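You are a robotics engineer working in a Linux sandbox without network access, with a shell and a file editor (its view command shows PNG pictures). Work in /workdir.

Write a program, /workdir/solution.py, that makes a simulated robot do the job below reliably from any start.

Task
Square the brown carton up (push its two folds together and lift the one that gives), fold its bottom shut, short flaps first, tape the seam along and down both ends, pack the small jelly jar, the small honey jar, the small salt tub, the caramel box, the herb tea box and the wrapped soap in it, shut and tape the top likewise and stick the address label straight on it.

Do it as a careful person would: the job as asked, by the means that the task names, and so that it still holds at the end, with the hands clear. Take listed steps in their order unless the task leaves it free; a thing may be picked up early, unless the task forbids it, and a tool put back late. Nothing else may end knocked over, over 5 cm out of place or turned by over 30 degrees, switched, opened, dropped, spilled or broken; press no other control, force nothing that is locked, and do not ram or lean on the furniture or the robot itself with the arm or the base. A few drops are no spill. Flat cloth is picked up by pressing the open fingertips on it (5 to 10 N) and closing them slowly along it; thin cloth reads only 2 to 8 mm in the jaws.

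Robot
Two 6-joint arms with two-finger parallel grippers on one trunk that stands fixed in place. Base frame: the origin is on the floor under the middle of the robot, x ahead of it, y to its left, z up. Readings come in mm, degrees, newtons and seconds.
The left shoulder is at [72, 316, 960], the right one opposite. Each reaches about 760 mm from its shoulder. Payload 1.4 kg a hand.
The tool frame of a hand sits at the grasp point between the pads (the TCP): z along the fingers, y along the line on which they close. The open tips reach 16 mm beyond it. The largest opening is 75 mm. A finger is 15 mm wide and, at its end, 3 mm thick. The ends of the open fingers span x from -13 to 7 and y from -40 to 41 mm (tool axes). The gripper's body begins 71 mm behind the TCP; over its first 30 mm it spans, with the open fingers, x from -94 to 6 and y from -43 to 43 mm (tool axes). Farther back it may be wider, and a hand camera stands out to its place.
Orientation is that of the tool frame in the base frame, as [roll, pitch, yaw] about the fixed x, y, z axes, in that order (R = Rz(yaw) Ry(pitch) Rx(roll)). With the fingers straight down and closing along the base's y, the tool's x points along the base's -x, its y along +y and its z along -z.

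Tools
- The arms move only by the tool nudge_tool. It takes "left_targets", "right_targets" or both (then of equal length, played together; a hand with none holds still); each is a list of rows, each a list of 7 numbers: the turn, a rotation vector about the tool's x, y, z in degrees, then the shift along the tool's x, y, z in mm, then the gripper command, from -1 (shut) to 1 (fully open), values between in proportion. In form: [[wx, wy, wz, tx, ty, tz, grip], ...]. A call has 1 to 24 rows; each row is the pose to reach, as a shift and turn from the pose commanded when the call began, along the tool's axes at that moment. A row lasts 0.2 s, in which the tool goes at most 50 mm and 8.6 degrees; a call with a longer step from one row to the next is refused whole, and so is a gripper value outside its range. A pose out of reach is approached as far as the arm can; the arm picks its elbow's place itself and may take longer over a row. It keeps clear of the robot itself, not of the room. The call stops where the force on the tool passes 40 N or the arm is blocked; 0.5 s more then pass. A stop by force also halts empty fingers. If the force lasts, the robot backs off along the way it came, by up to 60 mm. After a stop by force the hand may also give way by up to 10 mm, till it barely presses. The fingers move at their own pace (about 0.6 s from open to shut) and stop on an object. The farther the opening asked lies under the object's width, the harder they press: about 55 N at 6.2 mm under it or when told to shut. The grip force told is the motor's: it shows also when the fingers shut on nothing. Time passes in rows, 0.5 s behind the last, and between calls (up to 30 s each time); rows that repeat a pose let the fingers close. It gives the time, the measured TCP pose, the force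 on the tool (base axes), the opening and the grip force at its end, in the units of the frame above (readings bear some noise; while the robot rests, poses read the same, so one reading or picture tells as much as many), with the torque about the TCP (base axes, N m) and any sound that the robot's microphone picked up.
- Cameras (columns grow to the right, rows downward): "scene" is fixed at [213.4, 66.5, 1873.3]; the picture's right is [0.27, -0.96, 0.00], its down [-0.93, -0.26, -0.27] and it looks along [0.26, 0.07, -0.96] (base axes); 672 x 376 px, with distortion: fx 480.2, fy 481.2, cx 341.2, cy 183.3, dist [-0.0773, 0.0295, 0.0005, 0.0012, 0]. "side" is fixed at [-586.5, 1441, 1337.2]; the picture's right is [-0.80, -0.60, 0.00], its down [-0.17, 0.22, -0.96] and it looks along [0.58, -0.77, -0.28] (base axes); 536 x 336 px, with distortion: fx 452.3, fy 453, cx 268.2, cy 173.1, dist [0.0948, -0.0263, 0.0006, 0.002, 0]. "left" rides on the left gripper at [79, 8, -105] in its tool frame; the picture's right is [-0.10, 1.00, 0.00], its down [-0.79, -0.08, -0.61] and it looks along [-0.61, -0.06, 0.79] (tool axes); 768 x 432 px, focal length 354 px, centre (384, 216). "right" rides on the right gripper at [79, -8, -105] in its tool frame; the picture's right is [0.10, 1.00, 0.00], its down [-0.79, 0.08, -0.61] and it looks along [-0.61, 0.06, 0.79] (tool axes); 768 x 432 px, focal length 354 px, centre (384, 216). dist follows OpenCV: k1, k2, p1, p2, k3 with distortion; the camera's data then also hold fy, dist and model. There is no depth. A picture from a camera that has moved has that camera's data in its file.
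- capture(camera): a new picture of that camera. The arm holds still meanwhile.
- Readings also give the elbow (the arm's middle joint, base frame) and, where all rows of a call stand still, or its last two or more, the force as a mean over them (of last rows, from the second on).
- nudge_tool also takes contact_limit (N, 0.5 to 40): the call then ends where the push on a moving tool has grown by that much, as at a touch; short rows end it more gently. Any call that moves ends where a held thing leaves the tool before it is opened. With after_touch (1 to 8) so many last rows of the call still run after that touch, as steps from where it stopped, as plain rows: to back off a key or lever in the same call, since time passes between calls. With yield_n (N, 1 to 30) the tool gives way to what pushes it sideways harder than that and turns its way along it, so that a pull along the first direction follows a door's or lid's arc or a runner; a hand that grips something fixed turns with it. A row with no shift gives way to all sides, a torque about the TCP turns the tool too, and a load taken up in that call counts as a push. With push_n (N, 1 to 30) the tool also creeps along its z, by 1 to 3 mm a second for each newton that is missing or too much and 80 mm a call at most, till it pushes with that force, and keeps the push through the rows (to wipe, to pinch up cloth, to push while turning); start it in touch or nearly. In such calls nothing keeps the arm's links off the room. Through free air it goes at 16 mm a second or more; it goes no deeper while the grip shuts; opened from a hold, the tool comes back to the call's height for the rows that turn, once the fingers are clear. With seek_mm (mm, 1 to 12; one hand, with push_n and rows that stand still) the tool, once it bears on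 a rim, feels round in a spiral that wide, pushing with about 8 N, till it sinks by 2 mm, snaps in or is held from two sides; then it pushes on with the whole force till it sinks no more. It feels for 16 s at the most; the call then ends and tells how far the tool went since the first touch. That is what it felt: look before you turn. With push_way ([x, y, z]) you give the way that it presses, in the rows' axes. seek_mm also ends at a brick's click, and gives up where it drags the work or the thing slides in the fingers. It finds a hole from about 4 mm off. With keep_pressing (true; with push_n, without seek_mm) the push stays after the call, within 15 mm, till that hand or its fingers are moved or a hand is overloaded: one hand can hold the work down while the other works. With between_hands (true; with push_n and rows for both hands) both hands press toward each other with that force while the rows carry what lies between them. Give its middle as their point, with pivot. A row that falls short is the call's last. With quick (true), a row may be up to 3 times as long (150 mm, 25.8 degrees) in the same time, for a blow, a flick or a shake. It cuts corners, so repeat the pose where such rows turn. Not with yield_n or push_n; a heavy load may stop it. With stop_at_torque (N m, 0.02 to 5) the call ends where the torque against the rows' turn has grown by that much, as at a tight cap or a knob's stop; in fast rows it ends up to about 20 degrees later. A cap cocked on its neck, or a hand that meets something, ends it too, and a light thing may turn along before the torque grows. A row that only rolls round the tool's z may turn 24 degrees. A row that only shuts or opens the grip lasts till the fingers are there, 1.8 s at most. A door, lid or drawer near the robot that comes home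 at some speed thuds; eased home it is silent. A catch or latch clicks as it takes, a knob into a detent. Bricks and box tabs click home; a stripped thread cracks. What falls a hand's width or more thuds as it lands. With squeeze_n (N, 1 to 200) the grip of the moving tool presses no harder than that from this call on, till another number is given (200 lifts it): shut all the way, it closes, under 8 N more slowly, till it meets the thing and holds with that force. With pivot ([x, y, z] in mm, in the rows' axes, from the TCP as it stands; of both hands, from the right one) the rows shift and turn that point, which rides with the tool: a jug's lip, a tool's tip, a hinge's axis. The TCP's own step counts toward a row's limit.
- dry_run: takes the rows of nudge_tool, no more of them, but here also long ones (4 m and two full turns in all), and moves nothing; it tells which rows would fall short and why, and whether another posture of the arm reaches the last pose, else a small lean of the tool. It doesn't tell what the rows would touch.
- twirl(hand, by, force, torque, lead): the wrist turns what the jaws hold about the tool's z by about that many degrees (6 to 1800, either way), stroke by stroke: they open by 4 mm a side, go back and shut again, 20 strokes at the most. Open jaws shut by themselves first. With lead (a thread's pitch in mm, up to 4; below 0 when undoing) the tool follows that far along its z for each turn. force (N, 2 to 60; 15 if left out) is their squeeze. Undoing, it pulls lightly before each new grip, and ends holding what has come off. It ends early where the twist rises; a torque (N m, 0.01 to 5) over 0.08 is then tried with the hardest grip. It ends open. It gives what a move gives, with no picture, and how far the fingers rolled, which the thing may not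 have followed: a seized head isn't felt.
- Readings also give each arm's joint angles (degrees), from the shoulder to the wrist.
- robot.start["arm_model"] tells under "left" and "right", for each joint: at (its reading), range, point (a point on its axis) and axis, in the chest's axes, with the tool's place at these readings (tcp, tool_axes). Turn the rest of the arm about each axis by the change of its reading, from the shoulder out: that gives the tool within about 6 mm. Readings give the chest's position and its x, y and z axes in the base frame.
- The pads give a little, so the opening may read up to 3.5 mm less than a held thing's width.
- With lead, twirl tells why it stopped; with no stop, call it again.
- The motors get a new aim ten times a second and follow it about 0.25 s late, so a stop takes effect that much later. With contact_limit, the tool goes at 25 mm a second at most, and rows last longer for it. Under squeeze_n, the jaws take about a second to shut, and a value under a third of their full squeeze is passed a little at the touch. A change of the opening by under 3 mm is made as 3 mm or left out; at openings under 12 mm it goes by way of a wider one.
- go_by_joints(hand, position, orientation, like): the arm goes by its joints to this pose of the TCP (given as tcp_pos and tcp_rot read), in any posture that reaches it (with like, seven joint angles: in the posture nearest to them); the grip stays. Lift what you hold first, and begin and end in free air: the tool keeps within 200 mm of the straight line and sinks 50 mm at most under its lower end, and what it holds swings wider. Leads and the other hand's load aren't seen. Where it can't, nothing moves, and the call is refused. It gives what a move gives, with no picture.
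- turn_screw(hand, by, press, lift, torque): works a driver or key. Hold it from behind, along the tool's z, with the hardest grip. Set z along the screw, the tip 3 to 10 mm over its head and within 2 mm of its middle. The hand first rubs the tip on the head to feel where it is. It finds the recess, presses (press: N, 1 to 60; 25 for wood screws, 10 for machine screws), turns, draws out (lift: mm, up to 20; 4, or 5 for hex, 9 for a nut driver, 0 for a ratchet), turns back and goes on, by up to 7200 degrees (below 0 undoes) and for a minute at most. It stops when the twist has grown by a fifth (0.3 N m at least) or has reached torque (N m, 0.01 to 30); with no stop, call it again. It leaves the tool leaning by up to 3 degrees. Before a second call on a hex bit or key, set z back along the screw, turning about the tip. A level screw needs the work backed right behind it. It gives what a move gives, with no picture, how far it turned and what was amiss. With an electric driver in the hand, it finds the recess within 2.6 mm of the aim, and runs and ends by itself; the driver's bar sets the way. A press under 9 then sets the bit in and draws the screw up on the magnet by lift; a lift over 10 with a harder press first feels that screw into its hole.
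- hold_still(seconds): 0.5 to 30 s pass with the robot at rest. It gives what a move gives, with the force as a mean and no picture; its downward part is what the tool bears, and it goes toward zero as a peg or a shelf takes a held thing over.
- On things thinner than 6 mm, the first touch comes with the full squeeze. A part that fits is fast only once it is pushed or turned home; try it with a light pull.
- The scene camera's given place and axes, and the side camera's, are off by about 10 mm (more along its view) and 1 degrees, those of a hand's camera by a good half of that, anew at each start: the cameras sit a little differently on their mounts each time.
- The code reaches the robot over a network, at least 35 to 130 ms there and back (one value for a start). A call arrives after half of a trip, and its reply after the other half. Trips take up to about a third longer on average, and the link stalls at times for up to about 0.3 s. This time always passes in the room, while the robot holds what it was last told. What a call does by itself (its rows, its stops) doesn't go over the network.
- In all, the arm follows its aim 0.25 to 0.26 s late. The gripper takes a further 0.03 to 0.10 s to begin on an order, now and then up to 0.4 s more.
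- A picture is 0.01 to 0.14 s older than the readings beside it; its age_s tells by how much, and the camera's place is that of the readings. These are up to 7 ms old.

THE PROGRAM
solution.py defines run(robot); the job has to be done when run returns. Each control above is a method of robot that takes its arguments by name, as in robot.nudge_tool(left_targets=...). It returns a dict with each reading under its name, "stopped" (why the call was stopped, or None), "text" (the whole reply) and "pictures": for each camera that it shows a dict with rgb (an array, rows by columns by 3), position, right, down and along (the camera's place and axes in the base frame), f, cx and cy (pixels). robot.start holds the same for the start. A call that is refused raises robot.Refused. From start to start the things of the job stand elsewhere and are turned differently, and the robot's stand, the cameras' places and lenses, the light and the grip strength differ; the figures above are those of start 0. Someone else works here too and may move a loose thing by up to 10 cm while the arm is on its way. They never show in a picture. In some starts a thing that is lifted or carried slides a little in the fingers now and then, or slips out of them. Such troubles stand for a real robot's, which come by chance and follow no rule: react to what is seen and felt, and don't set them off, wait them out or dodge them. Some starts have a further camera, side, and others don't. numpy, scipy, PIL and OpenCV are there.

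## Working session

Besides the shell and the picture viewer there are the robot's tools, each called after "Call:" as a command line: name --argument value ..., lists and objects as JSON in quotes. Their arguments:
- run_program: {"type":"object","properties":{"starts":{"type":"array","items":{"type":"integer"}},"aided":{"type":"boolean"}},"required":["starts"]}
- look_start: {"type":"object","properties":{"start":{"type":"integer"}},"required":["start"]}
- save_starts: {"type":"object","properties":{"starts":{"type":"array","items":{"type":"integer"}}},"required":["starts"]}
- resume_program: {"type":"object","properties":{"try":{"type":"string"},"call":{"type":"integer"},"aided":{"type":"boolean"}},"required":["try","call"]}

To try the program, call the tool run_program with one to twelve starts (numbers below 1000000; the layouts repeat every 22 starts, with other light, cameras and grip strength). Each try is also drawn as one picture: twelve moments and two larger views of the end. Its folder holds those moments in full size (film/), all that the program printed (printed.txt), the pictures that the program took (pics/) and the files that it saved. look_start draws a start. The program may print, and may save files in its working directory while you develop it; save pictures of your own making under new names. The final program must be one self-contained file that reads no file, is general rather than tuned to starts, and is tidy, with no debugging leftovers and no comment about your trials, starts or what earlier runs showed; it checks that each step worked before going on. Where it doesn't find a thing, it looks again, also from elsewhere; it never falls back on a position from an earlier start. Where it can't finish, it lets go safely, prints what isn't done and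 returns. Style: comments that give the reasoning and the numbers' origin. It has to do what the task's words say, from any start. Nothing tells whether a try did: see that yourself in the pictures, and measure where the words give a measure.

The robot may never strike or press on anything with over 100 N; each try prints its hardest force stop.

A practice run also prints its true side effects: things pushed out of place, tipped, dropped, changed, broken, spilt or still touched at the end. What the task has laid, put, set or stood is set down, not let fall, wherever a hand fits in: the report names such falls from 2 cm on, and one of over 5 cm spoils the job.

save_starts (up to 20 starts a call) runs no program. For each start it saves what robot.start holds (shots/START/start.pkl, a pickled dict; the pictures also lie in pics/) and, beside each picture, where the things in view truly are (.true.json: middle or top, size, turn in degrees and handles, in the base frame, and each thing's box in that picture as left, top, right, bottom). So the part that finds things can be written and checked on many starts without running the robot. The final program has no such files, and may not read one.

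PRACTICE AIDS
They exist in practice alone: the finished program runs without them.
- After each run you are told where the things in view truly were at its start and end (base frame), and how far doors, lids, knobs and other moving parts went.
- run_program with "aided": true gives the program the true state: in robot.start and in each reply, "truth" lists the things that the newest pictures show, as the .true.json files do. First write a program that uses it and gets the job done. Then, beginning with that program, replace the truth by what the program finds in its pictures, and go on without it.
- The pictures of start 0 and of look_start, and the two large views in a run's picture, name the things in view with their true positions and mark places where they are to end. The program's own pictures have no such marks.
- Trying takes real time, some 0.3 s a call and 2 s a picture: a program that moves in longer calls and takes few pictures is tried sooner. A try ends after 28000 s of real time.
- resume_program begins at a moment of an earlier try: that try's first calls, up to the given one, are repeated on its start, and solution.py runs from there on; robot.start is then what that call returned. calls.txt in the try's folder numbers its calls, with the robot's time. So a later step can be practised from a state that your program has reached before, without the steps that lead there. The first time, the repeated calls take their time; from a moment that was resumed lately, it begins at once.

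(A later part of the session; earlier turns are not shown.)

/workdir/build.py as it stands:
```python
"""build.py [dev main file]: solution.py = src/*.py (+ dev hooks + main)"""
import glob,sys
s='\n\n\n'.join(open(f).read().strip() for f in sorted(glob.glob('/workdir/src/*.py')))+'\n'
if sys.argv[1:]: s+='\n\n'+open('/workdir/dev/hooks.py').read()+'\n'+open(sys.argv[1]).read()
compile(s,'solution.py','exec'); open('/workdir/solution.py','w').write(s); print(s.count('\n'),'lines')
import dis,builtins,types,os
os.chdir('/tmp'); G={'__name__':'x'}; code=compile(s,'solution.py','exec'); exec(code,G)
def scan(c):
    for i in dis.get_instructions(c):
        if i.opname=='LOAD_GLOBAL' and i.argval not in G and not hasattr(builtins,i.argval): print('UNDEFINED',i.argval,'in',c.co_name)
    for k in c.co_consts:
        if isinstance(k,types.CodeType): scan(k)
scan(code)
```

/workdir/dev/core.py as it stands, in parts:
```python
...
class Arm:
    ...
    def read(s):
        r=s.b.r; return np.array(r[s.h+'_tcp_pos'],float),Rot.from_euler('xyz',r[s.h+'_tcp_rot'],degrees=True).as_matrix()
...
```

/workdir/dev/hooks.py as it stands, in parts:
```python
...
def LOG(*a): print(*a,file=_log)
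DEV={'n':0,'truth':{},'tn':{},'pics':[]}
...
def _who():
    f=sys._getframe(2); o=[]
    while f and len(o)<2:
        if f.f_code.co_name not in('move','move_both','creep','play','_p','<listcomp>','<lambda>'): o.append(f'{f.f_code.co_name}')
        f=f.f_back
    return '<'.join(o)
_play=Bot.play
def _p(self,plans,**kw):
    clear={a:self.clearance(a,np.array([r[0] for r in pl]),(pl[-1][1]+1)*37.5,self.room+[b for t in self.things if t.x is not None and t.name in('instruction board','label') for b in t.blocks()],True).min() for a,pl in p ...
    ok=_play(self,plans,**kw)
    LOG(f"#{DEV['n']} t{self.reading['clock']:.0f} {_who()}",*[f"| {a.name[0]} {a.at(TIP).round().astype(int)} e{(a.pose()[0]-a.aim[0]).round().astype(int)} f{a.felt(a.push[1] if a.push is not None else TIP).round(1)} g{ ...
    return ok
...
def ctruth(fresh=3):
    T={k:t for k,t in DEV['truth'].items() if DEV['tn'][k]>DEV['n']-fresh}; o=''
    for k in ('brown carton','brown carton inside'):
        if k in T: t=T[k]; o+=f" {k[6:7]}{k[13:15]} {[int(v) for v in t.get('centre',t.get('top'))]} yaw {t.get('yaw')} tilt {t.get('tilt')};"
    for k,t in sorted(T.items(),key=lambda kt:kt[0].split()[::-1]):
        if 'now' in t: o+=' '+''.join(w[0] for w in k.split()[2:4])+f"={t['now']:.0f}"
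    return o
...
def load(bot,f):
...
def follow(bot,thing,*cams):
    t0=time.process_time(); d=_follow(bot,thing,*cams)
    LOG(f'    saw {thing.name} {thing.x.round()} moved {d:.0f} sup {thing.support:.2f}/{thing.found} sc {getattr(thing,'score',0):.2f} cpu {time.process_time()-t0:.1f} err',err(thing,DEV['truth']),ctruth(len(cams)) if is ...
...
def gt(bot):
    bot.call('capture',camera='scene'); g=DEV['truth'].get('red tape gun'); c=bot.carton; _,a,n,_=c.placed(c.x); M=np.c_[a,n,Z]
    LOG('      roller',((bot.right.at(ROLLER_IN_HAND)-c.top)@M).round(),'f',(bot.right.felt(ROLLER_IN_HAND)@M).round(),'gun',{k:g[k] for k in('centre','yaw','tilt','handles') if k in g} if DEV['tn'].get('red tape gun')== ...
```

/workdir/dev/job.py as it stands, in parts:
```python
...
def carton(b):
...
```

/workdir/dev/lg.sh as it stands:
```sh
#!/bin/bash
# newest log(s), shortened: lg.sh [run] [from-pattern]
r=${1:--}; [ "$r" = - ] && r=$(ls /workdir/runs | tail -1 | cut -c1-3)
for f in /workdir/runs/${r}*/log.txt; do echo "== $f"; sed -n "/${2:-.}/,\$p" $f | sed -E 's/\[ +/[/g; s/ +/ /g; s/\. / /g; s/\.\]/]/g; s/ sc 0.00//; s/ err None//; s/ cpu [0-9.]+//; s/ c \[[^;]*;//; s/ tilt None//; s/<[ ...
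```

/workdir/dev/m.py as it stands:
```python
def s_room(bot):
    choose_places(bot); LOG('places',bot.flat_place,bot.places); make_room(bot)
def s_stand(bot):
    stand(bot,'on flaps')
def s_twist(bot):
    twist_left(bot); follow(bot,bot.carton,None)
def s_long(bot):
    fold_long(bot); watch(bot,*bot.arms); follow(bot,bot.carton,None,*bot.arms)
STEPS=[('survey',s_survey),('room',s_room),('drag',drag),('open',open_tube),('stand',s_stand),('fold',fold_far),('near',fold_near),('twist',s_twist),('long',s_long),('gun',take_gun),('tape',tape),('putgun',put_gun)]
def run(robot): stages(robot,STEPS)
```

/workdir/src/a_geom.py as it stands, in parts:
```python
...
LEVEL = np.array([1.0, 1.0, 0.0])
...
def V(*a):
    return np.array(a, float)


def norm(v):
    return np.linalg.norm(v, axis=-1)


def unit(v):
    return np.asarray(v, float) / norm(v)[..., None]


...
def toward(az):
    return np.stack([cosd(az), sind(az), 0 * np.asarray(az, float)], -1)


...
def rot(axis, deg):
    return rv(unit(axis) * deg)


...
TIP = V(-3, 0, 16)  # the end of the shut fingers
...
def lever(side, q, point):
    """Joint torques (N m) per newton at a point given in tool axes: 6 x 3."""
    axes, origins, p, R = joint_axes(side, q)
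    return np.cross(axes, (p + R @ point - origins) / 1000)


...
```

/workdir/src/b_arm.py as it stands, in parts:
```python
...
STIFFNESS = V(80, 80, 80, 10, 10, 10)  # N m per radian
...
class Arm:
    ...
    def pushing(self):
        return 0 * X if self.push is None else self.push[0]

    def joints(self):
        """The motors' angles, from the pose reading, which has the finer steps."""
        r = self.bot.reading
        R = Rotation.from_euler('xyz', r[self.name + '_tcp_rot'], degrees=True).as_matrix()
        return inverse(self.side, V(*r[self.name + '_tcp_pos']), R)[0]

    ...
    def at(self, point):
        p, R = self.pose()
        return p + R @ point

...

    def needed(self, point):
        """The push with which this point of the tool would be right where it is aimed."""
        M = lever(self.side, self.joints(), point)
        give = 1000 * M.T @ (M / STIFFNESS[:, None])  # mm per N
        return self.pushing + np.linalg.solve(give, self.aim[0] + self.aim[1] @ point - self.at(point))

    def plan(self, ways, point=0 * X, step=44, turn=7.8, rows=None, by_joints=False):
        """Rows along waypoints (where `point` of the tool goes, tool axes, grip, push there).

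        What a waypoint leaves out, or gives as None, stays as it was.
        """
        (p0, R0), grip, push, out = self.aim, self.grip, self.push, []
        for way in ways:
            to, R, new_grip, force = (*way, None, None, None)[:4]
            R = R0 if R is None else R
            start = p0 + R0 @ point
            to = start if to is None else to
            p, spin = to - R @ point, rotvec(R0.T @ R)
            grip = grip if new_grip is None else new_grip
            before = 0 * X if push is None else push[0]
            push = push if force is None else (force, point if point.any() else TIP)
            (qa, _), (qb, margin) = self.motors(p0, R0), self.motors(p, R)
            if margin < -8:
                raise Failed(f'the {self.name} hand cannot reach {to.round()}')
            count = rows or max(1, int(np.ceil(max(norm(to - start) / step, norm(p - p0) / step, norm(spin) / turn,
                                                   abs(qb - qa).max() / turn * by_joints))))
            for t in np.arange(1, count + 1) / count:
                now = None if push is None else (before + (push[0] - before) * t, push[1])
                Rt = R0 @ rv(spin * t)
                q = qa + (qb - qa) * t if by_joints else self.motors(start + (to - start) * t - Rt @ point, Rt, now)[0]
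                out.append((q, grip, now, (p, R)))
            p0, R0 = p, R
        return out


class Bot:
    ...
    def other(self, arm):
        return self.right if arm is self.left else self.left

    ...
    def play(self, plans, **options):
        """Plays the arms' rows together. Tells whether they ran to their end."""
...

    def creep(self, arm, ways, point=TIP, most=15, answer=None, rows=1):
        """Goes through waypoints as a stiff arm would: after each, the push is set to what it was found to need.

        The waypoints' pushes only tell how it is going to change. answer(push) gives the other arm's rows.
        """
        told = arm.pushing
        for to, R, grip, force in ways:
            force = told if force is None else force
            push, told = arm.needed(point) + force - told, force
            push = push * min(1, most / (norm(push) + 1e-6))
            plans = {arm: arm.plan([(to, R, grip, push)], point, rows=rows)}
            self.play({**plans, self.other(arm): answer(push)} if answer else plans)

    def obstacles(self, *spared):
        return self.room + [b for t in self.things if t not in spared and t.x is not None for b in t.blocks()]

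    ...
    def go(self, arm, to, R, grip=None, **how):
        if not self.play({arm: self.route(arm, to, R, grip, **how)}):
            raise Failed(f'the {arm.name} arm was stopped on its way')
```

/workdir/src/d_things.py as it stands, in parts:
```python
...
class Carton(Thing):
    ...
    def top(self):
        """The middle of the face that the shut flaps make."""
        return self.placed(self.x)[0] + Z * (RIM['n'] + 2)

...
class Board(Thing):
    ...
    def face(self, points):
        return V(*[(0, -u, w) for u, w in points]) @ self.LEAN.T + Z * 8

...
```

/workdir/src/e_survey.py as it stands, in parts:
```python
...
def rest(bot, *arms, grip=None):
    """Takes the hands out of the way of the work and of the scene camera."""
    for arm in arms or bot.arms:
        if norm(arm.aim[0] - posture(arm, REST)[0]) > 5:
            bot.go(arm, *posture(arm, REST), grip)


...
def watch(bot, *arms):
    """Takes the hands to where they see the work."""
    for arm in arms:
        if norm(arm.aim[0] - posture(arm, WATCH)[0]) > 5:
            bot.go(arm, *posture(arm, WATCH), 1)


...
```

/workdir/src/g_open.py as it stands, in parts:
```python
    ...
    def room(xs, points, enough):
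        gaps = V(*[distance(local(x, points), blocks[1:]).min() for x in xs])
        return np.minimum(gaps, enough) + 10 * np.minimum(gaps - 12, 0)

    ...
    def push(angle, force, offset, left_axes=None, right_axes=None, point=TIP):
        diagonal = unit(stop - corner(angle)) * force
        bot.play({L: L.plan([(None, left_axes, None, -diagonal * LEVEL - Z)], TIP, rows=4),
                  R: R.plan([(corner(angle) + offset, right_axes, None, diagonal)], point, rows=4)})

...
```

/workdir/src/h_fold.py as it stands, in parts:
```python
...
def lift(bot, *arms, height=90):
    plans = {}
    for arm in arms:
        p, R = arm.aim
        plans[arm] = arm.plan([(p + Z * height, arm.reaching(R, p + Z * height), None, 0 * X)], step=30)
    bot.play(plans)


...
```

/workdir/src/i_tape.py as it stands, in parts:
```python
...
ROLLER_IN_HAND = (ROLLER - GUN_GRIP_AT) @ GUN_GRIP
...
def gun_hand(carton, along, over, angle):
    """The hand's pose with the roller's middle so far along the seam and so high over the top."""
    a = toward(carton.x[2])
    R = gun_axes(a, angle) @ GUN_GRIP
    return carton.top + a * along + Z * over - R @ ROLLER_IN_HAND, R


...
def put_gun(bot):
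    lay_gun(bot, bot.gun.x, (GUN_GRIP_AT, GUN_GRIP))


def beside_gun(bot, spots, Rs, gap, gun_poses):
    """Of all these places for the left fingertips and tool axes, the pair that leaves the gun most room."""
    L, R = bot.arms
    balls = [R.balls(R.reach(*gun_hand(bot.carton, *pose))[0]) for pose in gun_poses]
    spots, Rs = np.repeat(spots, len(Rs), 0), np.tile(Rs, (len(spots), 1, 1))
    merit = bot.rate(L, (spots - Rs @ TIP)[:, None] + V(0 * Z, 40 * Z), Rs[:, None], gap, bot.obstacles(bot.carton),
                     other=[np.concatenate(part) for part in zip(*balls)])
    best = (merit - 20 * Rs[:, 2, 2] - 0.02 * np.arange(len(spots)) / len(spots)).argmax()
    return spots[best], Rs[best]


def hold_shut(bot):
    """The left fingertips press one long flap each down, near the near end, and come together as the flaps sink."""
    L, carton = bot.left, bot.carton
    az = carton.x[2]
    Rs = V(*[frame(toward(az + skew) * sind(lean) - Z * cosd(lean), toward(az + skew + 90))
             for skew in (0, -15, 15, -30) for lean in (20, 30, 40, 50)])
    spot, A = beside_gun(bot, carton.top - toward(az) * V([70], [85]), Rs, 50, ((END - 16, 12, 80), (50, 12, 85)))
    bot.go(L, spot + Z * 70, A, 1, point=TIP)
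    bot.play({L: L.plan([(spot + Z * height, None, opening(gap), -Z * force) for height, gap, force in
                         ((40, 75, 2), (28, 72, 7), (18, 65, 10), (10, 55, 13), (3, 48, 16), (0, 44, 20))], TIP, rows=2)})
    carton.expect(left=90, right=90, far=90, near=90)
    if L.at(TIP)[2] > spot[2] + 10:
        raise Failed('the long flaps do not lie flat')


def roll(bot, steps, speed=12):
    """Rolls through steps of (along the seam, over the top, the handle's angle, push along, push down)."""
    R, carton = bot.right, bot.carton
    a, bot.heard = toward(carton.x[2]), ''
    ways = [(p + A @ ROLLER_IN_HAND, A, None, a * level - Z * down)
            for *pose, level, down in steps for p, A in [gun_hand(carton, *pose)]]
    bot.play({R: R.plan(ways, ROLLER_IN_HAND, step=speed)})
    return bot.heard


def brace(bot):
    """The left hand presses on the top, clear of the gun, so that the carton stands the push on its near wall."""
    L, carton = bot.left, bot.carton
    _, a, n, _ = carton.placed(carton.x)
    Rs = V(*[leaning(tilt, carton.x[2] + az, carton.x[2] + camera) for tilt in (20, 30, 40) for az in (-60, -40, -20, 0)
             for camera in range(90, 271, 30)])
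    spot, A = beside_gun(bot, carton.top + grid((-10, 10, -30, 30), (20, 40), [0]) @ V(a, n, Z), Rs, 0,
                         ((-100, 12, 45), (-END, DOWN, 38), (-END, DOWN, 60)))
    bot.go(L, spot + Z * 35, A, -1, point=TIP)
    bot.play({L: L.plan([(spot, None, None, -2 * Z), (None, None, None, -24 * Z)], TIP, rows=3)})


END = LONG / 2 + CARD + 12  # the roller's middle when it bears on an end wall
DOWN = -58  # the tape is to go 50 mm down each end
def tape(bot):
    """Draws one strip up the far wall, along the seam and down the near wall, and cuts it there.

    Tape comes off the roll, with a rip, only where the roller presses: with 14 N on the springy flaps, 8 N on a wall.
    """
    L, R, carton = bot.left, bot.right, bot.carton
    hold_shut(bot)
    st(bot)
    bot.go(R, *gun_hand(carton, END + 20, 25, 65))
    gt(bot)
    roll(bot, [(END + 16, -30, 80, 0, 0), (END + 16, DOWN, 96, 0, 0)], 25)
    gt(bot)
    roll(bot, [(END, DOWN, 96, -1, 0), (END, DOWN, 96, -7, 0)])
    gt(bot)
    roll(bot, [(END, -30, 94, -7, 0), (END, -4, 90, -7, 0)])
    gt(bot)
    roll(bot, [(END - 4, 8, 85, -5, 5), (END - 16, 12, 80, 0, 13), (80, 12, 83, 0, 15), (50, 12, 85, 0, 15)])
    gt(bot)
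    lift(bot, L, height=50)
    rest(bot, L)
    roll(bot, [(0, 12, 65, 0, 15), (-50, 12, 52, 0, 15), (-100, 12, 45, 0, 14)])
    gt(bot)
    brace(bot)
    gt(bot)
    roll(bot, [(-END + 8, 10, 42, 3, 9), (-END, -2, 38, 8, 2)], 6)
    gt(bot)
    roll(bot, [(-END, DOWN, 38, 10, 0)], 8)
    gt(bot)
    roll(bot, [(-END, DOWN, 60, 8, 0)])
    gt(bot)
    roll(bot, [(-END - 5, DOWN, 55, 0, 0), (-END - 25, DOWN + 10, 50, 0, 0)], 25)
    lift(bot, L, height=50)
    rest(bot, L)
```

Call:
resume_program --try "060_start1" --call 125 --aided true

```text
start 1: the program ran to its end; ended at 367 s after 126 calls; force stops 0; side effects: parcel back bottom is still touched; parcel front bottom is still touched; picture: runs/064_start1/film.png
truly, at the start (base frame, mm): brown carton middle [539.0, -40.0, 722.0], turned -100.0 degrees; small jelly jar middle [438.0, 242.0, 751.0], turned -137.0 degrees; brown carton inside top [495.0, -32.0, 798.0], turned -100.0 degrees; small honey jar middle [545.0, 364.0, 751.0], turned -42.0 degrees; small salt tub middle [525.0, 496.0, 750.0], turned 70.0 degrees; caramel box middle [377.0, -52.0, 750.0], turned -107.0 degrees; herb tea box middle [419.0, -373.0, 752.0], turned -89.0 degrees; wrapped soap middle [419.0, -461.0, 737.0], turned -116.0 degrees; address label middle [659.0, 353.0, 795.0], turned -99.0 degrees; brown carton back bottom flap middle [427.0, -173.0, 731.0], turned to 0.0 degrees (shut 90.0, open 0.0); brown carton right bottom flap middle [425.0, -208.0, 724.0], turned to -0.0 degrees (shut 90.0, open 0.0); brown carton front bottom flap middle [452.0, -25.0, 722.0], turned to 0.0 degrees (shut 90.0, open 0.0); brown carton left bottom flap middle [461.0, 9.0, 728.0], turned to 0.0 degrees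 (shut 90.0, open 0.0); brown carton back wall middle [514.0, -188.0, 731.0], turned to 178.0 degrees (shut 90.0, open 0.0); brown carton left wall middle [545.0, -5.0, 728.0], turned to 2.0 degrees (shut 90.0, open 0.0); brown carton back top flap middle [602.0, -203.0, 731.0], turned to 0.0 degrees (shut 90.0, open 0.0)
truly, at the end (base frame, mm): brown carton middle [242.0, 60.0, 788.0], turned -56.0 degrees; small jelly jar middle [439.0, 286.0, 751.0], turned -137.0 degrees; brown carton inside top [244.0, 116.0, 857.0], turned -56.0 degrees; small honey jar middle [545.0, 364.0, 751.0], turned -42.0 degrees; small salt tub middle [525.0, 496.0, 750.0], turned 70.0 degrees; caramel box middle [525.0, -397.0, 750.0], turned -106.0 degrees; herb tea box middle [419.0, -373.0, 752.0], turned -89.0 degrees; wrapped soap middle [419.0, -461.0, 737.0], turned -116.0 degrees; address label middle [659.0, 353.0, 795.0], turned -99.0 degrees; red tape gun middle [607.0, -419.0, 749.0], turned 50.0 degrees; brown carton back bottom flap middle [240.0, 154.0, 895.0], turned to 54.7 degrees (shut 90.0, open 0.0); brown carton back wall middle [310.0, 175.0, 863.0], turned to 87.6 degrees (shut 90.0, open 0.0); brown carton left bottom flap middle [207.0, 170.0, 816.0], turned to 88.8 degrees (shut 90.0, open 0.0); brown carton left wall middle [224.0, 195.0, 763.0], turned to 92.4 degrees (shut 90.0, open 0.0); brown carton back top flap middle [377.0, 173.0, 805.0], turned to 0.3 degrees (shut 90.0, open 0.0); brown carton right bottom flap middle [273.0, 66.0, 897.0], turned to 89.1 degrees (shut 90.0, open 0.0)
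truly, parts that move: brown carton back bottom flap turns from 90 (shut) to 0 (open) degrees: 0 at the start, -1.4 to 90.3 on the way, 54.7 at the end; brown carton right bottom flap turns from 90 (shut) to 0 (open) degrees: -0 at the start, -0 to 119.3 on the way, 89.1 at the end; brown carton front bottom flap turns from 90 (shut) to 0 (open) degrees: 0 at the start, -1.1 to 90.3 on the way, 67.9 at the end; brown carton left bottom flap turns from 90 (shut) to 0 (open) degrees: 0 at the start, -0.4 to 103.4 on the way, 88.8 at the end; brown carton back wall turns from 90 (shut) to 0 (open) degrees: 178 at the start, 86.4 to 178 on the way, 87.6 at the end; brown carton left wall turns from 90 (shut) to 0 (open) degrees: 2 at the start, 2 to 93.6 on the way, 92.4 at the end; brown carton back top flap turns from 90 (shut) to 0 (open) degrees: 0 at the start, 0 to 1.8 on the way, 0.3 at the end; brown carton left top flap turns from 90 (shut) to 0 (open) degrees: 0.3 at the start, 0.3 to 14.7 on the way, 14.7 at the end
DONE 367
```

```bash
cd /workdir && dev/lg.sh - '#153'
```

```text
== /workdir/runs/064_start1/log.txt
#153 t221 fold_near | l [442 51 909] e[4 -1 7] f[-0.3 -0 -7.1] g75 | r [580 -90 883] e[0 2 0] f[1.1 0.4 -2.4] g0
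#154 t222 fold_near | l [435 54 900] e[-1 1 4] f[0.3 -1.1 -9 ] g75 | r [580 -90 883] e[0 2 0] f[1.1 0.3 -2.4] g0
 TRUE cin [469, -26, 891] yaw -29.0; bb=-1 lb=102 rb=62 rt=-0 bw=90 lw=90 rw=90
#156 t224 fold_near | r [531 -64 939] e[1 2 -1] f[-1.3 -0.8 1.5] g0
#157 t224 fold_near | r [520 -63 924] e[1 -2 -1] f[-0.6 -0.1 1.7] g0
#158 t225 fold_near | r [507 -64 903] e[-6 -6 -8] f[-0.5 0.3 -1.6] g0
#159 t226 fold_near | r [507 -60 898] e[-5 -4 -2] f[1.5 1.3 -3.3] g0
#160 t227 fold_near | r [508 -59 884] e[-2 -2 -6] f[1.7 1.6 -3.7] g0
 TRUE cin [469, -26, 891] yaw -29.0; bb=-1 fb=-1 lb=103 rb=105 bw=91 lw=89 rw=89
CKPT twist call 161 t 227
#162 t231 twist_left | l [442 66 904] e[-1 -4 4] f[1 0.4 -8.4] g4
 TRUE cin [468, -28, 891] yaw -29.0; bb=58 fb=-1 lb=102 rb=104 bw=93 lw=87 rw=87
#164 t232 lift | r [511 -54 981] e[0 2 1] f[-0.4 -0.4 1.5] g0
#165 t234 twist_left | l [445 69 906] e[1 -2 7] f[3 -0.6 -11.9] g3
 saw carton [471 -29 -28 91 86 90 37 7] moved 2 sup 0.63/121 sc 0.39 bb=35 fb=-1 lb=86 rb=88 lt=0 bw=93 lw=87 rw=87
CKPT long call 168 t 234
#169 t237 go | r [460 -137 996] e[1 1 2] f[1 -0.3 -2.7] g0
#170 t238 fold_long | r [464 -130 956] e[1 0 -1] f[0.3 -0 -0.6] g0
#171 t239 fold_long | r [469 -119 956] e[1 3 -1] f[0 1.1 -0.2] g0 | l [442 70 903] e[-2 -1 4] f[-2.2 -0.1 1.4] g3
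#172 t240 fold_long | r [473 -111 955] e[3 1 -1] f[0.7 2.9 -0.5] g0 | l [442 71 903] e[-1 -1 4] f[-2.7 -2.2 1.2] g3
#173 t241 fold_long | r [480 -101 954] e[4 -2 1] f[0.8 4.2 -1.6] g0 | l [443 72 903] e[-1 1 4] f[-2.4 -3.3 1.1] g3
#174 t242 fold_long | r [484 -94 950] e[1 -7 2] f[0.4 5.4 -1.8] g0 | l [443 73 902] e[0 2 4] f[-1.8 -4.2 1 ] g3
#175 t243 fold_long | r [491 -78 938] e[1 -3 -1] f[0.2 5.9 -3.7] g0 | l [443 74 902] e[0 2 4] f[-0.8 -5.7 0.6] g3
#176 t244 fold_long | r [495 -68 926] e[1 -2 -1] f[0.4 5.8 -5.4] g0 | l [443 73 902] e[-1 2 4] f[1.1 -6.1 -0 ] g3
#177 t244 fold_long | r [495 -62 915] e[-1 0 1] f[-0.2 4.4 -8.1] g0 | l [443 73 902] e[-1 2 4] f[2.5 -5.3 -0.4] g3
#178 t245 fold_long | r [497 -60 902] e[0 1 -1] f[-0.9 2.9 -9.3] g0 | l [443 72 902] e[0 1 4] f[3 -3.8 -0.6] g3
#179 t246 fold_long | r [497 -60 902] e[0 2 3] f[-1.3 1.2 -13.3] g0 | l [444 73 902] e[1 2 4] f[3.1 -2.1 -0.3] g3
 TRUE bb=34 fb=90 lb=90 rb=90 lt=0 bw=93 lw=87 rw=87
#181 t247 fold_long | l [449 75 908] e[5 3 9] f[0.4 -1 -1.3] g25
#182 t248 fold_long | l [387 73 938] e[0 -1 -1] f[-2.5 0.7 1.9] g25
#183 t251 go | l [453 53 987] e[0 1 -1] f[0.7 -0.4 -0.8] g0
#184 t252 fold_long | l [457 56 958] e[2 0 0] f[1.8 -1.1 -2.1] g0
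#185 t253 fold_long | l [445 44 946] e[-2 3 -4] f[-0.4 -1.8 -1.7] g0
#186 t254 fold_long | l [436 26 937] e[-5 -3 -3] f[0.1 -3.6 -4.5] g0
#187 t254 fold_long | l [437 21 933] e[1 -1 3] f[1.2 -3.3 -6.4] g0
#188 t255 fold_long | l [437 16 921] e[3 0 3] f[1.2 -2.5 -7.3] g0
#189 t256 fold_long | l [434 11 909] e[2 -2 3] f[1.5 -1.5 -8.1] g0
#190 t257 fold_long | l [438 9 909] e[6 -3 10] f[2.2 -1.3 -9.5] g0
 TRUE bb=90 fb=90 lb=90 rb=90 lt=0 bw=93 lw=87 rw=87
#192 t259 lift | l [432 13 987] e[1 0 -2] f[-1.9 0.6 1.9] g0 | r [497 -61 985] e[-2 0 -5] f[-1.2 -0.5 3.4] g0
#193 t261 go | l [307 232 986] e[0 -1 -1] f[-1.1 0.2 2.2] g75
#194 t264 go | r [307 -233 988] e[1 0 1] f[0.4 0.4 -0.8] g75
 saw carton [476 -25 -29 88 87 86 52 57] moved 6 sup 0.91/354 sc 0.39 bb=47 fb=53 lb=89 rb=89 ft=2 lt=0 bw=92 lw=88
CKPT gun call 197 t 264
#198 t268 go | r [619 -443 826] e[1 -1 3] f[-0.7 0.3 0.8] g75
 saw tape gun [611 -451 49] moved 1 sup 0.75/100 sc 0.67 err [-0.3 3.6 1.3] 
#201 t270 seize_gun | r [619 -443 735] e[0 -1 3] f[0.2 0.2 -1 ] g75
#202 t273 seize_gun | r [619 -443 734] e[0 -1 1] f[-0.5 0.2 -0.6] g22
#203 t274 seize_gun | r [620 -445 773] e[1 -4 -4] f[0.3 -0.1 1.6] g22
#204 t276 lay_gun | r [571 -490 739] e[3 -3 5] f[0.8 0.3 -0.7] g22 CLEAR-5
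#205 t277 lay_gun | r [573 -490 738] e[5 -3 5] f[0.5 0 -2.4] g22
#206 t279 lay_gun | r [573 -490 739] e[5 -3 6] f[0.3 0 -2.3] g75
#207 t281 lay_gun | r [567 -488 819] e[0 -1 -4] f[-0.8 -0.4 1.4] g75
#209 t288 go | r [592 -462 819] e[1 -1 2] f[0.3 0.5 -1.5] g75
 saw tape gun [561 -497 49] moved 1 sup 0.81/152 sc 0.67 err [-1.2 1.2 1.5] 
#212 t290 seize_gun | r [592 -461 729] e[0 0 2] f[0.6 0.5 -1.6] g75
#213 t292 seize_gun | r [592 -461 727] e[0 0 0] f[0.4 0.4 -1.4] g22
#214 t294 seize_gun | r [592 -461 770] e[1 0 -2] f[-0.7 0.2 1.3] g22
#215 t295 lift | r [590 -458 826] e[-2 2 -6] f[-0.8 -0.1 2 ] g22
CKPT tape call 215 t 295
#216 t297 go | l [401 17 970] e[-1 1 1] f[0 0.2 -0.9] g75
#217 t300 hold_shut | l [396 19 904] e[-5 3 5] f[1.5 -1.2 -25.2] g44
 TRUE cin [470, -25, 891] yaw -29.0; bb=90 fb=90 lb=90 lt=0 bw=93 lw=87
#220 t311 go | r [572 -50 1102] e[1 3 -6] f[-0.9 -0.5 1.6] g22
 roller [142 0 18] f [0 0 1] gun {'centre': [595.0, -90.0, 1068.0], 'yaw': -29.0, 'tilt': 90, 'handles': [[547.0, -63.0, 1145.0]]} cin [470, -26, 891] yaw -29.0; bb=90 fb
#222 t313 roll | r [658 -101 1026] e[1 -1 2] f[0.1 0.3 0.6] g22
 roller [143 -1 -56] f [-0 0 1] gun {'centre': [658.0, -128.0, 978.0], 'yaw': 146.0, 'tilt': 90, 'handles': [[651.0, -125.0, 1072.0]]} cin [470, -26, 891] yaw -29.0; bb=9
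#224 t315 roll | r [639 -92 1020] e[-3 0 -4] f[-5.9 3.8 -0.9] g22
 roller [115 -2 -59] f [-7 0 -1] gun {'centre': [632.0, -116.0, 969.0], 'yaw': 153.0, 'tilt': 90, 'handles': [[630.0, -114.0, 1064.0]]} cin [443, -12, 905] yaw -29.0; bb=
#226 t317 roll | r [596 -65 1068] e[-28 17 -14] f[-2.5 1.9 -0.8] g22
 roller [59 -8 -8] f [-3 0 -1] gun {'centre': [588.0, -90.0, 1017.0], 'yaw': 162.0, 'tilt': 88, 'handles': [[590.0, -88.0, 1112.0]]} cin [369, 25, 913] yaw -36.0; bb=90 f
#228 t320 roll | r [550 -75 994] e[5 -35 -102] f[-3.8 1.4 1.7] g22
 roller [59 -76 -81] f [-4 -1 2] gun {'centre': [548.0, -121.0, 947.0], 'yaw': -112.0, 'tilt': 74, 'handles': [[543.0, -87.0, 1035.0]]} cin [369, 25, 913] yaw -36.0; bb=9
#230 t321 lift | l [392 21 946] e[-8 5 -3] f[0.7 -0.4 2.5] g44
#231 t324 go | l [243 329 975] e[-1 -1 0] f[-0.2 -0.2 -0.9] g44
#232 t330 roll | r [298 50 968] e[-5 -43 -94] f[-2.8 1.6 -0.5] g22
 roller [-99 -98 -79] f [-3 0 -0] gun {'centre': [320.0, -2.0, 945.0], 'yaw': -53.0, 'tilt': 72, 'handles': [[269.0, 55.0, 1001.0]]} cin [246, 109, 860] yaw -54.0; bb=52 
#234 t334 go | l [489 15 934] e[2 0 0] f[-0.2 -0.9 -0.4] g0
#235 t336 brace | l [436 66 811] e[-47 48 -85] f[-1.4 0.7 -5.2] g0
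 roller [-107 -96 -82] f [-2 1 -2] gun {'centre': [315.0, 3.0, 942.0], 'yaw': -53.0, 'tilt': 72, 'handles': [[263.0, 59.0, 1000.0]]} cin [244, 115, 857] yaw -56.0; bb=54 
#237 t339 roll | r [294 80 1024] e[27 -35 -13] f[-0.4 -0.2 0.9] g22
 roller [-70 -50 7] f [-0 -0 1] gun {'centre': [326.0, 26.0, 1019.0], 'yaw': -41.0, 'tilt': 85, 'handles': [[256.0, 84.0, 1048.0]]} cin [244, 116, 857] yaw -56.0; bb=54 r
#239 t341 roll | r [301 73 981] e[34 -41 0] f[0.1 -0.4 0.5] g22
 roller [-54 -57 -27] f [0 -0 1] gun {'centre': [330.0, 19.0, 980.0], 'yaw': -42.0, 'tilt': 86, 'handles': [[260.0, 80.0, 1003.0]]} cin [244, 116, 857] yaw -56.0; bb=54 f
#241 t343 roll | r [360 49 1028] e[38 -36 8] f[-0.4 -0.2 -0.2] g22
 roller [-44 -31 -33] f [-0 -0 -0] gun {'centre': [387.0, -1.0, 1008.0], 'yaw': -39.0, 'tilt': 90, 'handles': [[328.0, 47.0, 1065.0]]} cin [244, 116, 857] yaw -56.0; bb=5
#243 t345 roll | r [285 99 1020] e[13 -13 4] f[-2.7 1.2 0.6] g22
#244 t346 lift | l [484 12 941] e[-2 -2 -8] f[-0.5 0.8 2.4] g0
#245 t350 go | l [245 326 975] e[0 -4 1] f[-0.4 0.9 -1.1] g0
CKPT putgun call 245 t 350
#247 t361 go | r [592 -464 830] e[-1 -3 3] f[0.5 0.7 -0.4] g22
#248 t363 lay_gun | r [593 -463 733] e[1 -2 4] f[0.9 0.4 -1.8] g22 CLEAR-6
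#249 t364 lay_gun | r [591 -464 727] e[-1 -3 0] f[0.8 0.5 -1.6] g22
#250 t366 lay_gun | r [591 -465 728] e[-1 -4 1] f[0.8 0.7 -1.9] g75
#251 t367 lay_gun | r [588 -462 812] e[-3 -1 -5] f[-0.6 -0.1 1.1] g75
CKPT end call 251 t 367
```

```bash
cd /workdir && python3 - <<'E'
s=open('src/i_tape.py').read()
s=s.replace('''    R, carton = bot.right, bot.carton
    a, bot.heard = toward(carton.x[2]), \'\'''','''    L, R, carton = bot.left, bot.right, bot.carton
    a, bot.heard = toward(carton.x[2]), \'\'''')
s=s.replace('''    bot.play({R: R.plan(ways, ROLLER_IN_HAND, step=speed)})
''','''    plans = {R: R.plan(ways, ROLLER_IN_HAND, step=speed)}
    if L.pushing[2] < -5:  # the left hand takes most of the level push, which would tip the carton
        plans[L] = [L.plan([(None, None, None, Z * L.pushing[2] - 0.7 * push[0] * LEVEL)], TIP)[0] for _, _, push, _ in plans[R]]
    bot.play(plans)
''')
s=s.replace("carton.top - toward(az) * V([70], [85]), Rs, 50","carton.top - toward(az) * V([45], [60], [75]), Rs, 50")
s=s.replace("- 0.02 * np.arange(len(spots)) / len(spots)).argmax()","- 6 * np.arange(len(spots)) / len(spots)).argmax()")
s=s.replace("the pair that leaves the gun most room.","the pair that leaves the gun most room; earlier ones are liked better.")
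s=s.replace("    bot.play(plans)\n    return bot.heard","    bot.play(plans)\n    return bot.heard")
open('src/i_tape.py','w').write(s)
s=open('dev/hooks.py').read()
s=s.replace("{k:g[k] for k in('centre','yaw','tilt','handles') if k in g} if DEV['tn'].get('red tape gun')==DEV['n'] else '',ctruth(1))","groller(g,c,M) if DEV['tn'].get('red tape gun')==DEV['n'] else '',ctruth(1)[-62:],repr(bot.heard[-60:]))")
s+='''
def groller(g,c,M):
    # true roller from the handle point and the gun's middle (both in its middle plane), heading from yaw
    h=V(*g['handles'][0]); m=V(*g['centre']); return ((h-c.top)@M).round(),((m-c.top)@M).round(),g['yaw'],g['tilt']
'''
open('dev/hooks.py','w').write(s)
E
python3 build.py dev/m.py; grep -h -A12 '"red tape gun"' shots/1/pics/000_scene.true.json | tr -d ' \n' | cut -c1-300; python3 - <<'E'
import json,glob
for s in (1,17):
  for f in glob.glob(f'/workdir/shots/{s}/pics/*scene.true.json'):
    d=json.load(open(f)); d=d if isinstance(d,list) else d.get('things',d)
    print([t for t in d if 'gun' in t['name']])
E
```

```text
2078 lines
[]
[]
```

Call:
resume_program --try "064_start1" --call 215 --aided true

```text
start 1: the program ran to its end; ended at 368 s after 36 calls; force stops 0; side effects: parcel front bottom is still touched; picture: runs/065_start1/film.png
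truly, at the start (base frame, mm): brown carton middle [539.0, -40.0, 722.0], turned -100.0 degrees; small jelly jar middle [438.0, 242.0, 751.0], turned -137.0 degrees; brown carton inside top [495.0, -32.0, 798.0], turned -100.0 degrees; small honey jar middle [545.0, 364.0, 751.0], turned -42.0 degrees; small salt tub middle [525.0, 496.0, 750.0], turned 70.0 degrees; caramel box middle [377.0, -52.0, 750.0], turned -107.0 degrees; herb tea box middle [419.0, -373.0, 752.0], turned -89.0 degrees; wrapped soap middle [419.0, -461.0, 737.0], turned -116.0 degrees; address label middle [659.0, 353.0, 795.0], turned -99.0 degrees; brown carton back bottom flap middle [427.0, -173.0, 731.0], turned to 0.0 degrees (shut 90.0, open 0.0); brown carton right bottom flap middle [425.0, -208.0, 724.0], turned to -0.0 degrees (shut 90.0, open 0.0); brown carton front bottom flap middle [452.0, -25.0, 722.0], turned to 0.0 degrees (shut 90.0, open 0.0); brown carton left bottom flap middle [461.0, 9.0, 728.0], turned to 0.0 degrees (shut 90.0, open 0.0); brown carton back wall middle [514.0, -188.0, 731.0], turned to 178.0 degrees (shut 90.0, open 0.0); brown carton left wall middle [545.0, -5.0, 728.0], turned to 2.0 degrees (shut 90.0, open 0.0); brown carton back top flap middle [602.0, -203.0, 731.0], turned to 0.0 degrees (shut 90.0, open 0.0)
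truly, at the end (base frame, mm): brown carton middle [183.0, 66.0, 715.0], turned -90.0 degrees; small jelly jar middle [439.0, 286.0, 751.0], turned -137.0 degrees; brown carton inside top [200.0, 66.0, 802.0], turned -90.0 degrees; small honey jar middle [545.0, 364.0, 751.0], turned -42.0 degrees; small salt tub middle [525.0, 496.0, 750.0], turned 70.0 degrees; caramel box middle [525.0, -397.0, 750.0], turned -106.0 degrees; herb tea box middle [419.0, -373.0, 752.0], turned -89.0 degrees; wrapped soap middle [419.0, -461.0, 737.0], turned -116.0 degrees; address label middle [659.0, 353.0, 795.0], turned -99.0 degrees; red tape gun middle [609.0, -418.0, 749.0], turned 50.0 degrees; brown carton left wall middle [233.0, 179.0, 773.0], turned to 90.9 degrees (shut 90.0, open 0.0); brown carton left bottom flap middle [198.0, 141.0, 805.0], turned to 87.9 degrees (shut 90.0, open 0.0); brown carton back bottom flap middle [208.0, 69.0, 857.0], turned to 51.5 degrees (shut 90.0, open 0.0); brown carton back wall middle [284.0, 69.0, 831.0], turned to 89.1 degrees (shut 90.0, open 0.0); brown carton left top flap middle [297.0, 179.0, 717.0], turned to 0.5 degrees (shut 90.0, open 0.0); brown carton front bottom flap middle [157.0, 66.0, 785.0], turned to 68.5 degrees (shut 90.0, open 0.0)
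truly, parts that move: brown carton back bottom flap turns from 90 (shut) to 0 (open) degrees: 0 at the start, -1.4 to 90.3 on the way, 51.5 at the end; brown carton right bottom flap turns from 90 (shut) to 0 (open) degrees: -0 at the start, -0 to 119.3 on the way, 88.7 at the end; brown carton front bottom flap turns from 90 (shut) to 0 (open) degrees: 0 at the start, -1.1 to 90.3 on the way, 68.5 at the end; brown carton left bottom flap turns from 90 (shut) to 0 (open) degrees: 0 at the start, -0.4 to 103.4 on the way, 87.9 at the end; brown carton back wall turns from 90 (shut) to 0 (open) degrees: 178 at the start, 86.4 to 178 on the way, 89.1 at the end; brown carton left wall turns from 90 (shut) to 0 (open) degrees: 2 at the start, 2 to 93.6 on the way, 90.9 at the end; brown carton back top flap turns from 90 (shut) to 0 (open) degrees: 0 at the start, 0 to 1.2 on the way, 1.2 at the end; brown carton left top flap turns from 90 (shut) to 0 (open) degrees: 0.3 at the start, 0.3 to 0.6 on the way, 0.5 at the end
DONE 368
```

```bash
cd /workdir && sed -i 's/cut -c1-170/cut -c1-200/' dev/lg.sh; dev/lg.sh
```

```text
== /workdir/runs/065_start1/log.txt
restored /workdir/runs/064_start1/ck_tape.key
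CKPT tape call 215 t 295
#216 t297 go | l [437 -3 970] e[0 0 1] f[0.6 -0.4 -0.9] g75
#217 t300 hold_shut | l [431 1 902] e[-5 4 3] f[2 -1.6 -24.7] g44
 TRUE cin [470, -26, 891] yaw -29.0; bb=90 fb=90 lb=90 rb=90 bw=93 lw=87
#220 t312 go | r [572 -50 1102] e[1 3 -5] f[-1.6 -1 1.8] g22
 roller [143 1 19] f [-0 0 1] gun (array([79., 2., 247]), array([135., 3., 170]), -28.0, 90) 891] yaw -29.0; bb=90 fb=90 lb=90 rb=90 bw=93 lw=87 ''
#222 t314 roll | r [656 -99 1024] e[-1 2 0] f[-0.6 -0.7 1.5] g22 | l [431 0 902] e[-5 3 3] f[2.1 -1.6 -24.8] g44
 roller [140 0 -58] f [-0 -1 1] gun (array([198., -1., 172]), array([206., -1., 77]), 146.0, 90) 891] yaw -29.0; bb=90 fb=90 lb=90 rb=90 bw=93 lw=87 ''
#224 t316 roll | r [644 -95 1015] e[1 -3 -9] f[-6.5 3.8 -0.1] g22 | l [432 1 903] e[-4 5 4] f[6.5 -4.2 -24.8] g44
 roller [125 -3 -66] f [-8 0 -0] gun (array([184., -5., 160]), array([190., -5., 65]), 152.0, 90) 891] yaw -29.0; bb=90 fb=90 lb=90 rb=90 bw=92 lw=88 ''
 ! 226 heard: rip
#226 t318 roll | r [626 -84 1076] e[0 -1 -6] f[-5.9 3.4 -0.7] g22 | l [432 1 904] e[-4 5 5] f[6.6 -4.3 -25 ] g44
 roller [124 -2 -9] f [-7 0 -1] gun (array([159., -4., 221]), array([176., -4., 128]), 123.0, 90) 891] yaw -29.0; bb=90 fb=90 lb=90 rb=90 bw=92 lw=88 'heard: rip'
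 ! 228 heard: rip
#228 t321 roll | r [576 -87 1010] e[30 -47 -87] f[-6.7 3 2.1] g22 | l [432 0 902] e[-5 4 3] f[1.7 -1.4 -24.7] g44
 roller [111 -69 -70] f [-7 -1 2] gun (array([111., -22., 150]), array([145., -46., 65]), -83.0, 77) 891] yaw -29.0; bb=90 fb=90 lb=90 rb=90 bw=92 lw=88 'heard: rip'
 ! 230 heard: snap
#230 t322 lift | l [431 3 941] e[-5 6 -7] f[-0 -0.5 3.1] g44
#231 t326 go | l [244 329 976] e[-1 -1 2] f[-0.1 -0.2 -2.3] g44
#232 t331 roll | r [283 57 957] e[-19 -37 -104] f[-0.1 1.5 -1.8] g22
 roller [-114 -100 -89] f [-1 1 -2] gun (array([-237., -31., 91]), array([-165., -53., 34]), -52.0, 70) , 803] yaw -90.0; bb=52 fb=69 lb=88 rb=89 bt=1 bw=89 ''
#234 t335 go | l [487 15 935] e[0 1 1] f[0.1 -1.2 -1.1] g0
#235 t337 brace | l [424 74 800] e[-58 55 -96] f[-0.5 0.4 -1.8] g0
 roller [-114 -100 -89] f [-1 1 -2] gun (array([-237., -31., 91]), array([-165., -53., 34]), -52.0, 70) 6, 802] yaw -90.0; bb=52 lb=88 rb=89 bt=1 lt=1 bw=89 ''
#237 t340 roll | r [294 79 1025] e[28 -35 -12] f[0 -0.1 0.7] g22 | l [388 92 802] e[-92 72 -94] f[-0.8 0.1 -1.1] g0
 roller [-69 -50 8] f [0 -0 1] gun (array([-245., -10., 150]), array([-156., -26., 121]), -40.0, 85) 6, 802] yaw -90.0; bb=52 bt=1 lt=0 rt=-1 bw=89 lw=91 ''
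#239 t342 roll | r [301 70 981] e[34 -44 -1] f[0.7 -0.2 0.4] g22 | l [377 97 803] e[-102 77 -92] f[-0.7 -0 -0.8] g0
 roller [-54 -60 -27] f [1 0 0] gun (array([-238., -15., 104]), array([-148., -33., 81]), -42.0, 86) 6, 802] yaw -90.0; bb=52 lb=88 bt=1 lt=0 bw=89 lw=91 ''
#241 t344 roll | r [359 49 1027] e[38 -36 7] f[-0.6 -0.4 -0.1] g22 | l [382 94 801] e[-97 74 -94] f[0.1 -0.2 -0.8] g0
 roller [-45 -31 -35] f [-0 -1 -0] gun (array([-165., -9., 164]), array([-90., -21., 107]), -38.0, 90) 6, 802] yaw -90.0; bb=52 lb=88 bt=1 lt=0 bw=89 lw=91 ''
#243 t346 roll | r [269 113 1011] e[-2 0 -5] f[-0.6 -0.5 1.6] g22 | l [423 76 795] e[-60 57 -101] f[0.3 0.1 -0.5] g0
#244 t347 lift | l [486 13 939] e[0 -1 -9] f[-0.4 0.4 2.4] g0
#245 t351 go | l [245 328 974] e[1 -2 0] f[-0.4 0.6 -0.3] g0
CKPT putgun call 245 t 351
#247 t362 go | r [591 -462 827] e[-1 -1 0] f[0.1 0.4 0.1] g22
#248 t364 lay_gun | r [593 -464 732] e[1 -3 3] f[0.4 0.5 -1.4] g22 CLEAR-6
#249 t365 lay_gun | r [592 -463 729] e[1 -2 2] f[0.4 0.4 -1.6] g22
#250 t367 lay_gun | r [592 -464 729] e[0 -3 2] f[0.4 0.6 -1.9] g75
#251 t368 lay_gun | r [589 -462 811] e[-3 -1 -6] f[-0.4 -0.2 1 ] g75
CKPT end call 251 t 368
```

```bash
cd /workdir && python3 - <<'E'
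s=open('src/b_arm.py').read()
a=s.index("    def needed(self, point):"); b=s.index("    def plan(self, ways")
s=s[:a]+'''    def lacking(self, point, across=np.eye(3)):
        """The further push with which this point of the tool would be where it is aimed, seen through a projection."""
        M = lever(self.side, self.joints(), point)
        give = 1000 * M.T @ (M / STIFFNESS[:, None])  # mm per N
        return np.linalg.solve(give, across @ (self.aim[0] + self.aim[1] @ point - self.at(point)))

'''+s[b:]
a=s.index("    def creep(self"); b=s.index("    def obstacles(self")
s=s[:a]+'''    def creep(self, arm, ways, point=TIP, most=15, answer=None, rows=1, rolling=False):
        """Goes through waypoints as a stiff arm would: after each, the push is put right by what it lacked.

        When rolling, that is done only across the waypoints' own push. answer(push) gives the other arm's rows.
        """
        told = arm.pushing
        for to, R, grip, force in ways:
            force = told if force is None else force
            across = np.eye(3) - rolling * np.outer(force, force) / (force @ force + 1e-6)
            push, told = force + across @ (arm.pushing - told + arm.lacking(point, across)), force
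            push = push * min(1, most / (norm(push) + 1e-6))
            plans = {arm: arm.plan([(to, R, grip, push)], point, rows=rows)}
            self.play({**plans, self.other(arm): answer(push)} if answer else plans)

'''+s[b:]
open('src/b_arm.py','w').write(s)
s=open('src/i_tape.py').read()
a=s.index("def roll(bot"); b=s.index("def brace(")
s=s[:a]+'''def roller(bot):
    """Where the roller's middle is: along the seam, to its left, and over the top."""
    return (bot.right.at(ROLLER_IN_HAND) - bot.carton.top) @ rot(Z, bot.carton.x[2])


def roll(bot, *steps):
    """Rolls through steps of (along the seam, over the top, the handle's angle, push along, push down), 20 mm at a time.

    Tells how often tape was heard to come off the roll.
    """
    L, R, carton = bot.left, bot.right, bot.carton
    a, bot.heard, between = toward(carton.x[2]), '', [steps[0]]
    for old, new in zip(V(*steps), V(*steps[1:])):
        between += list(np.linspace(old, new, 2 + int(max(norm((new - old)[:2]), 2 * abs(new - old)[2]) / 21))[1:])

    def answer(push):  # the left hand takes most of the level push, which would tip the carton
        return L.plan([(None, None, None, Z * L.pushing[2] - 0.7 * push * LEVEL)], TIP, rows=2)

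    bot.creep(R, [(p + A @ ROLLER_IN_HAND, A, None, a * level - Z * down) for *pose, level, down in between
                  for p, A in [gun_hand(carton, *pose)]], ROLLER_IN_HAND, 18, answer if L.pushing[2] < -5 else None, 2, True)
    return bot.heard.count('rip')


'''+s[b:]
a=s.index("    bot.go(R, *gun_hand(carton, END + 20, 25, 65))")
s=s[:a]+'''    bot.go(R, *gun_hand(carton, END + 20, 25, 65))
    bot.play({R: R.plan([gun_hand(carton, END + 16, -30, 80), gun_hand(carton, END + 16, DOWN, 96)], step=25)})
    roll(bot, (END + 4, DOWN, 96, -1, 0), (END, DOWN, 96, -4, 0), (END, DOWN, 96, -8, 0))
    carton.x[:2] += toward(carton.x[2])[:2] * np.clip(roller(bot)[0] - END, -10, 10)
    gt(bot)
    roll(bot, (END, DOWN, 96, -8, 0), (END, -4, 90, -8, 0))
    gt(bot)
    # The roller goes round the edges with hardly a push, so that it cannot be driven down the wrong face.
    roll(bot, (END - 2, 9, 87, -3, 0), (END - 10, 18, 84, 0, 0), (END - 20, 15, 82, 0, 1), (END - 20, 12, 82, 0, 6))
    gt(bot)
    roll(bot, (END - 20, 12, 82, 0, 11), (45, 12, 85, 0, 11))
    gt(bot)
    lift(bot, L, height=50)
    rest(bot, L)
    roll(bot, (45, 12, 80, 0, 14), (0, 12, 65, 0, 15), (-50, 12, 52, 0, 15), (-102, 12, 45, 0, 14))
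    gt(bot)
    brace(bot)
    gt(bot)
    roll(bot, (-110, 12, 44, 0, 9), (-END - 3, 9, 41, 0, 1), (-END - 4, -6, 38, 0, 0), (-END, -6, 38, 4, 0))
    gt(bot)
    roll(bot, (-END, -6, 38, 10, 0), (-END, DOWN, 38, 10, 0))
    gt(bot)
    roll(bot, (-END, DOWN, 45, 9, 0), (-END, DOWN, 60, 8, 0))
    gt(bot)
    roll(bot, (-END - 5, DOWN, 55, 0, 0), (-END - 25, DOWN + 10, 50, 0, 0))
    lift(bot, L, height=50)
    rest(bot, L)
'''
open('src/i_tape.py','w').write(s)
s=open('dev/hooks.py').read()
a=s.index("def groller(")
s=s[:a]+'''def groller(g,c,M):
    h=V(*g['handles'][0]); d=unit(V(*g['centre'])-h); w=unit(np.cross(d@M*V(1,0,1)@M.T,Z)); w=M[:,1]*1.0
    u=rot(w,11)@d; v=rot(w,-90)@u
    return 'true',((h+235*u-33*v-c.top)@M).round().tolist(),g['tilt']
'''
s=s.replace("def _p(self,plans,**kw):","QUIET=('roll',)\ndef _p(self,plans,**kw):")
s=s.replace("""    LOG(f"#{DEV['n']} t""","""    if _who().split('<')[0] not in QUIET: LOG(f"#{DEV['n']} t""")
open('dev/hooks.py','w').write(s)
s=open('dev/m.py').read()
s=s.replace("('putgun',put_gun)]","('putgun',s_putgun)]").replace("STEPS=","""def s_putgun(bot):
    put_gun(bot); watch(bot,*bot.arms); follow(bot,bot.carton,None,*bot.arms)
STEPS=""")
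open('dev/m.py','w').write(s)
E
python3 build.py dev/m.py
```

```text
2095 lines
```

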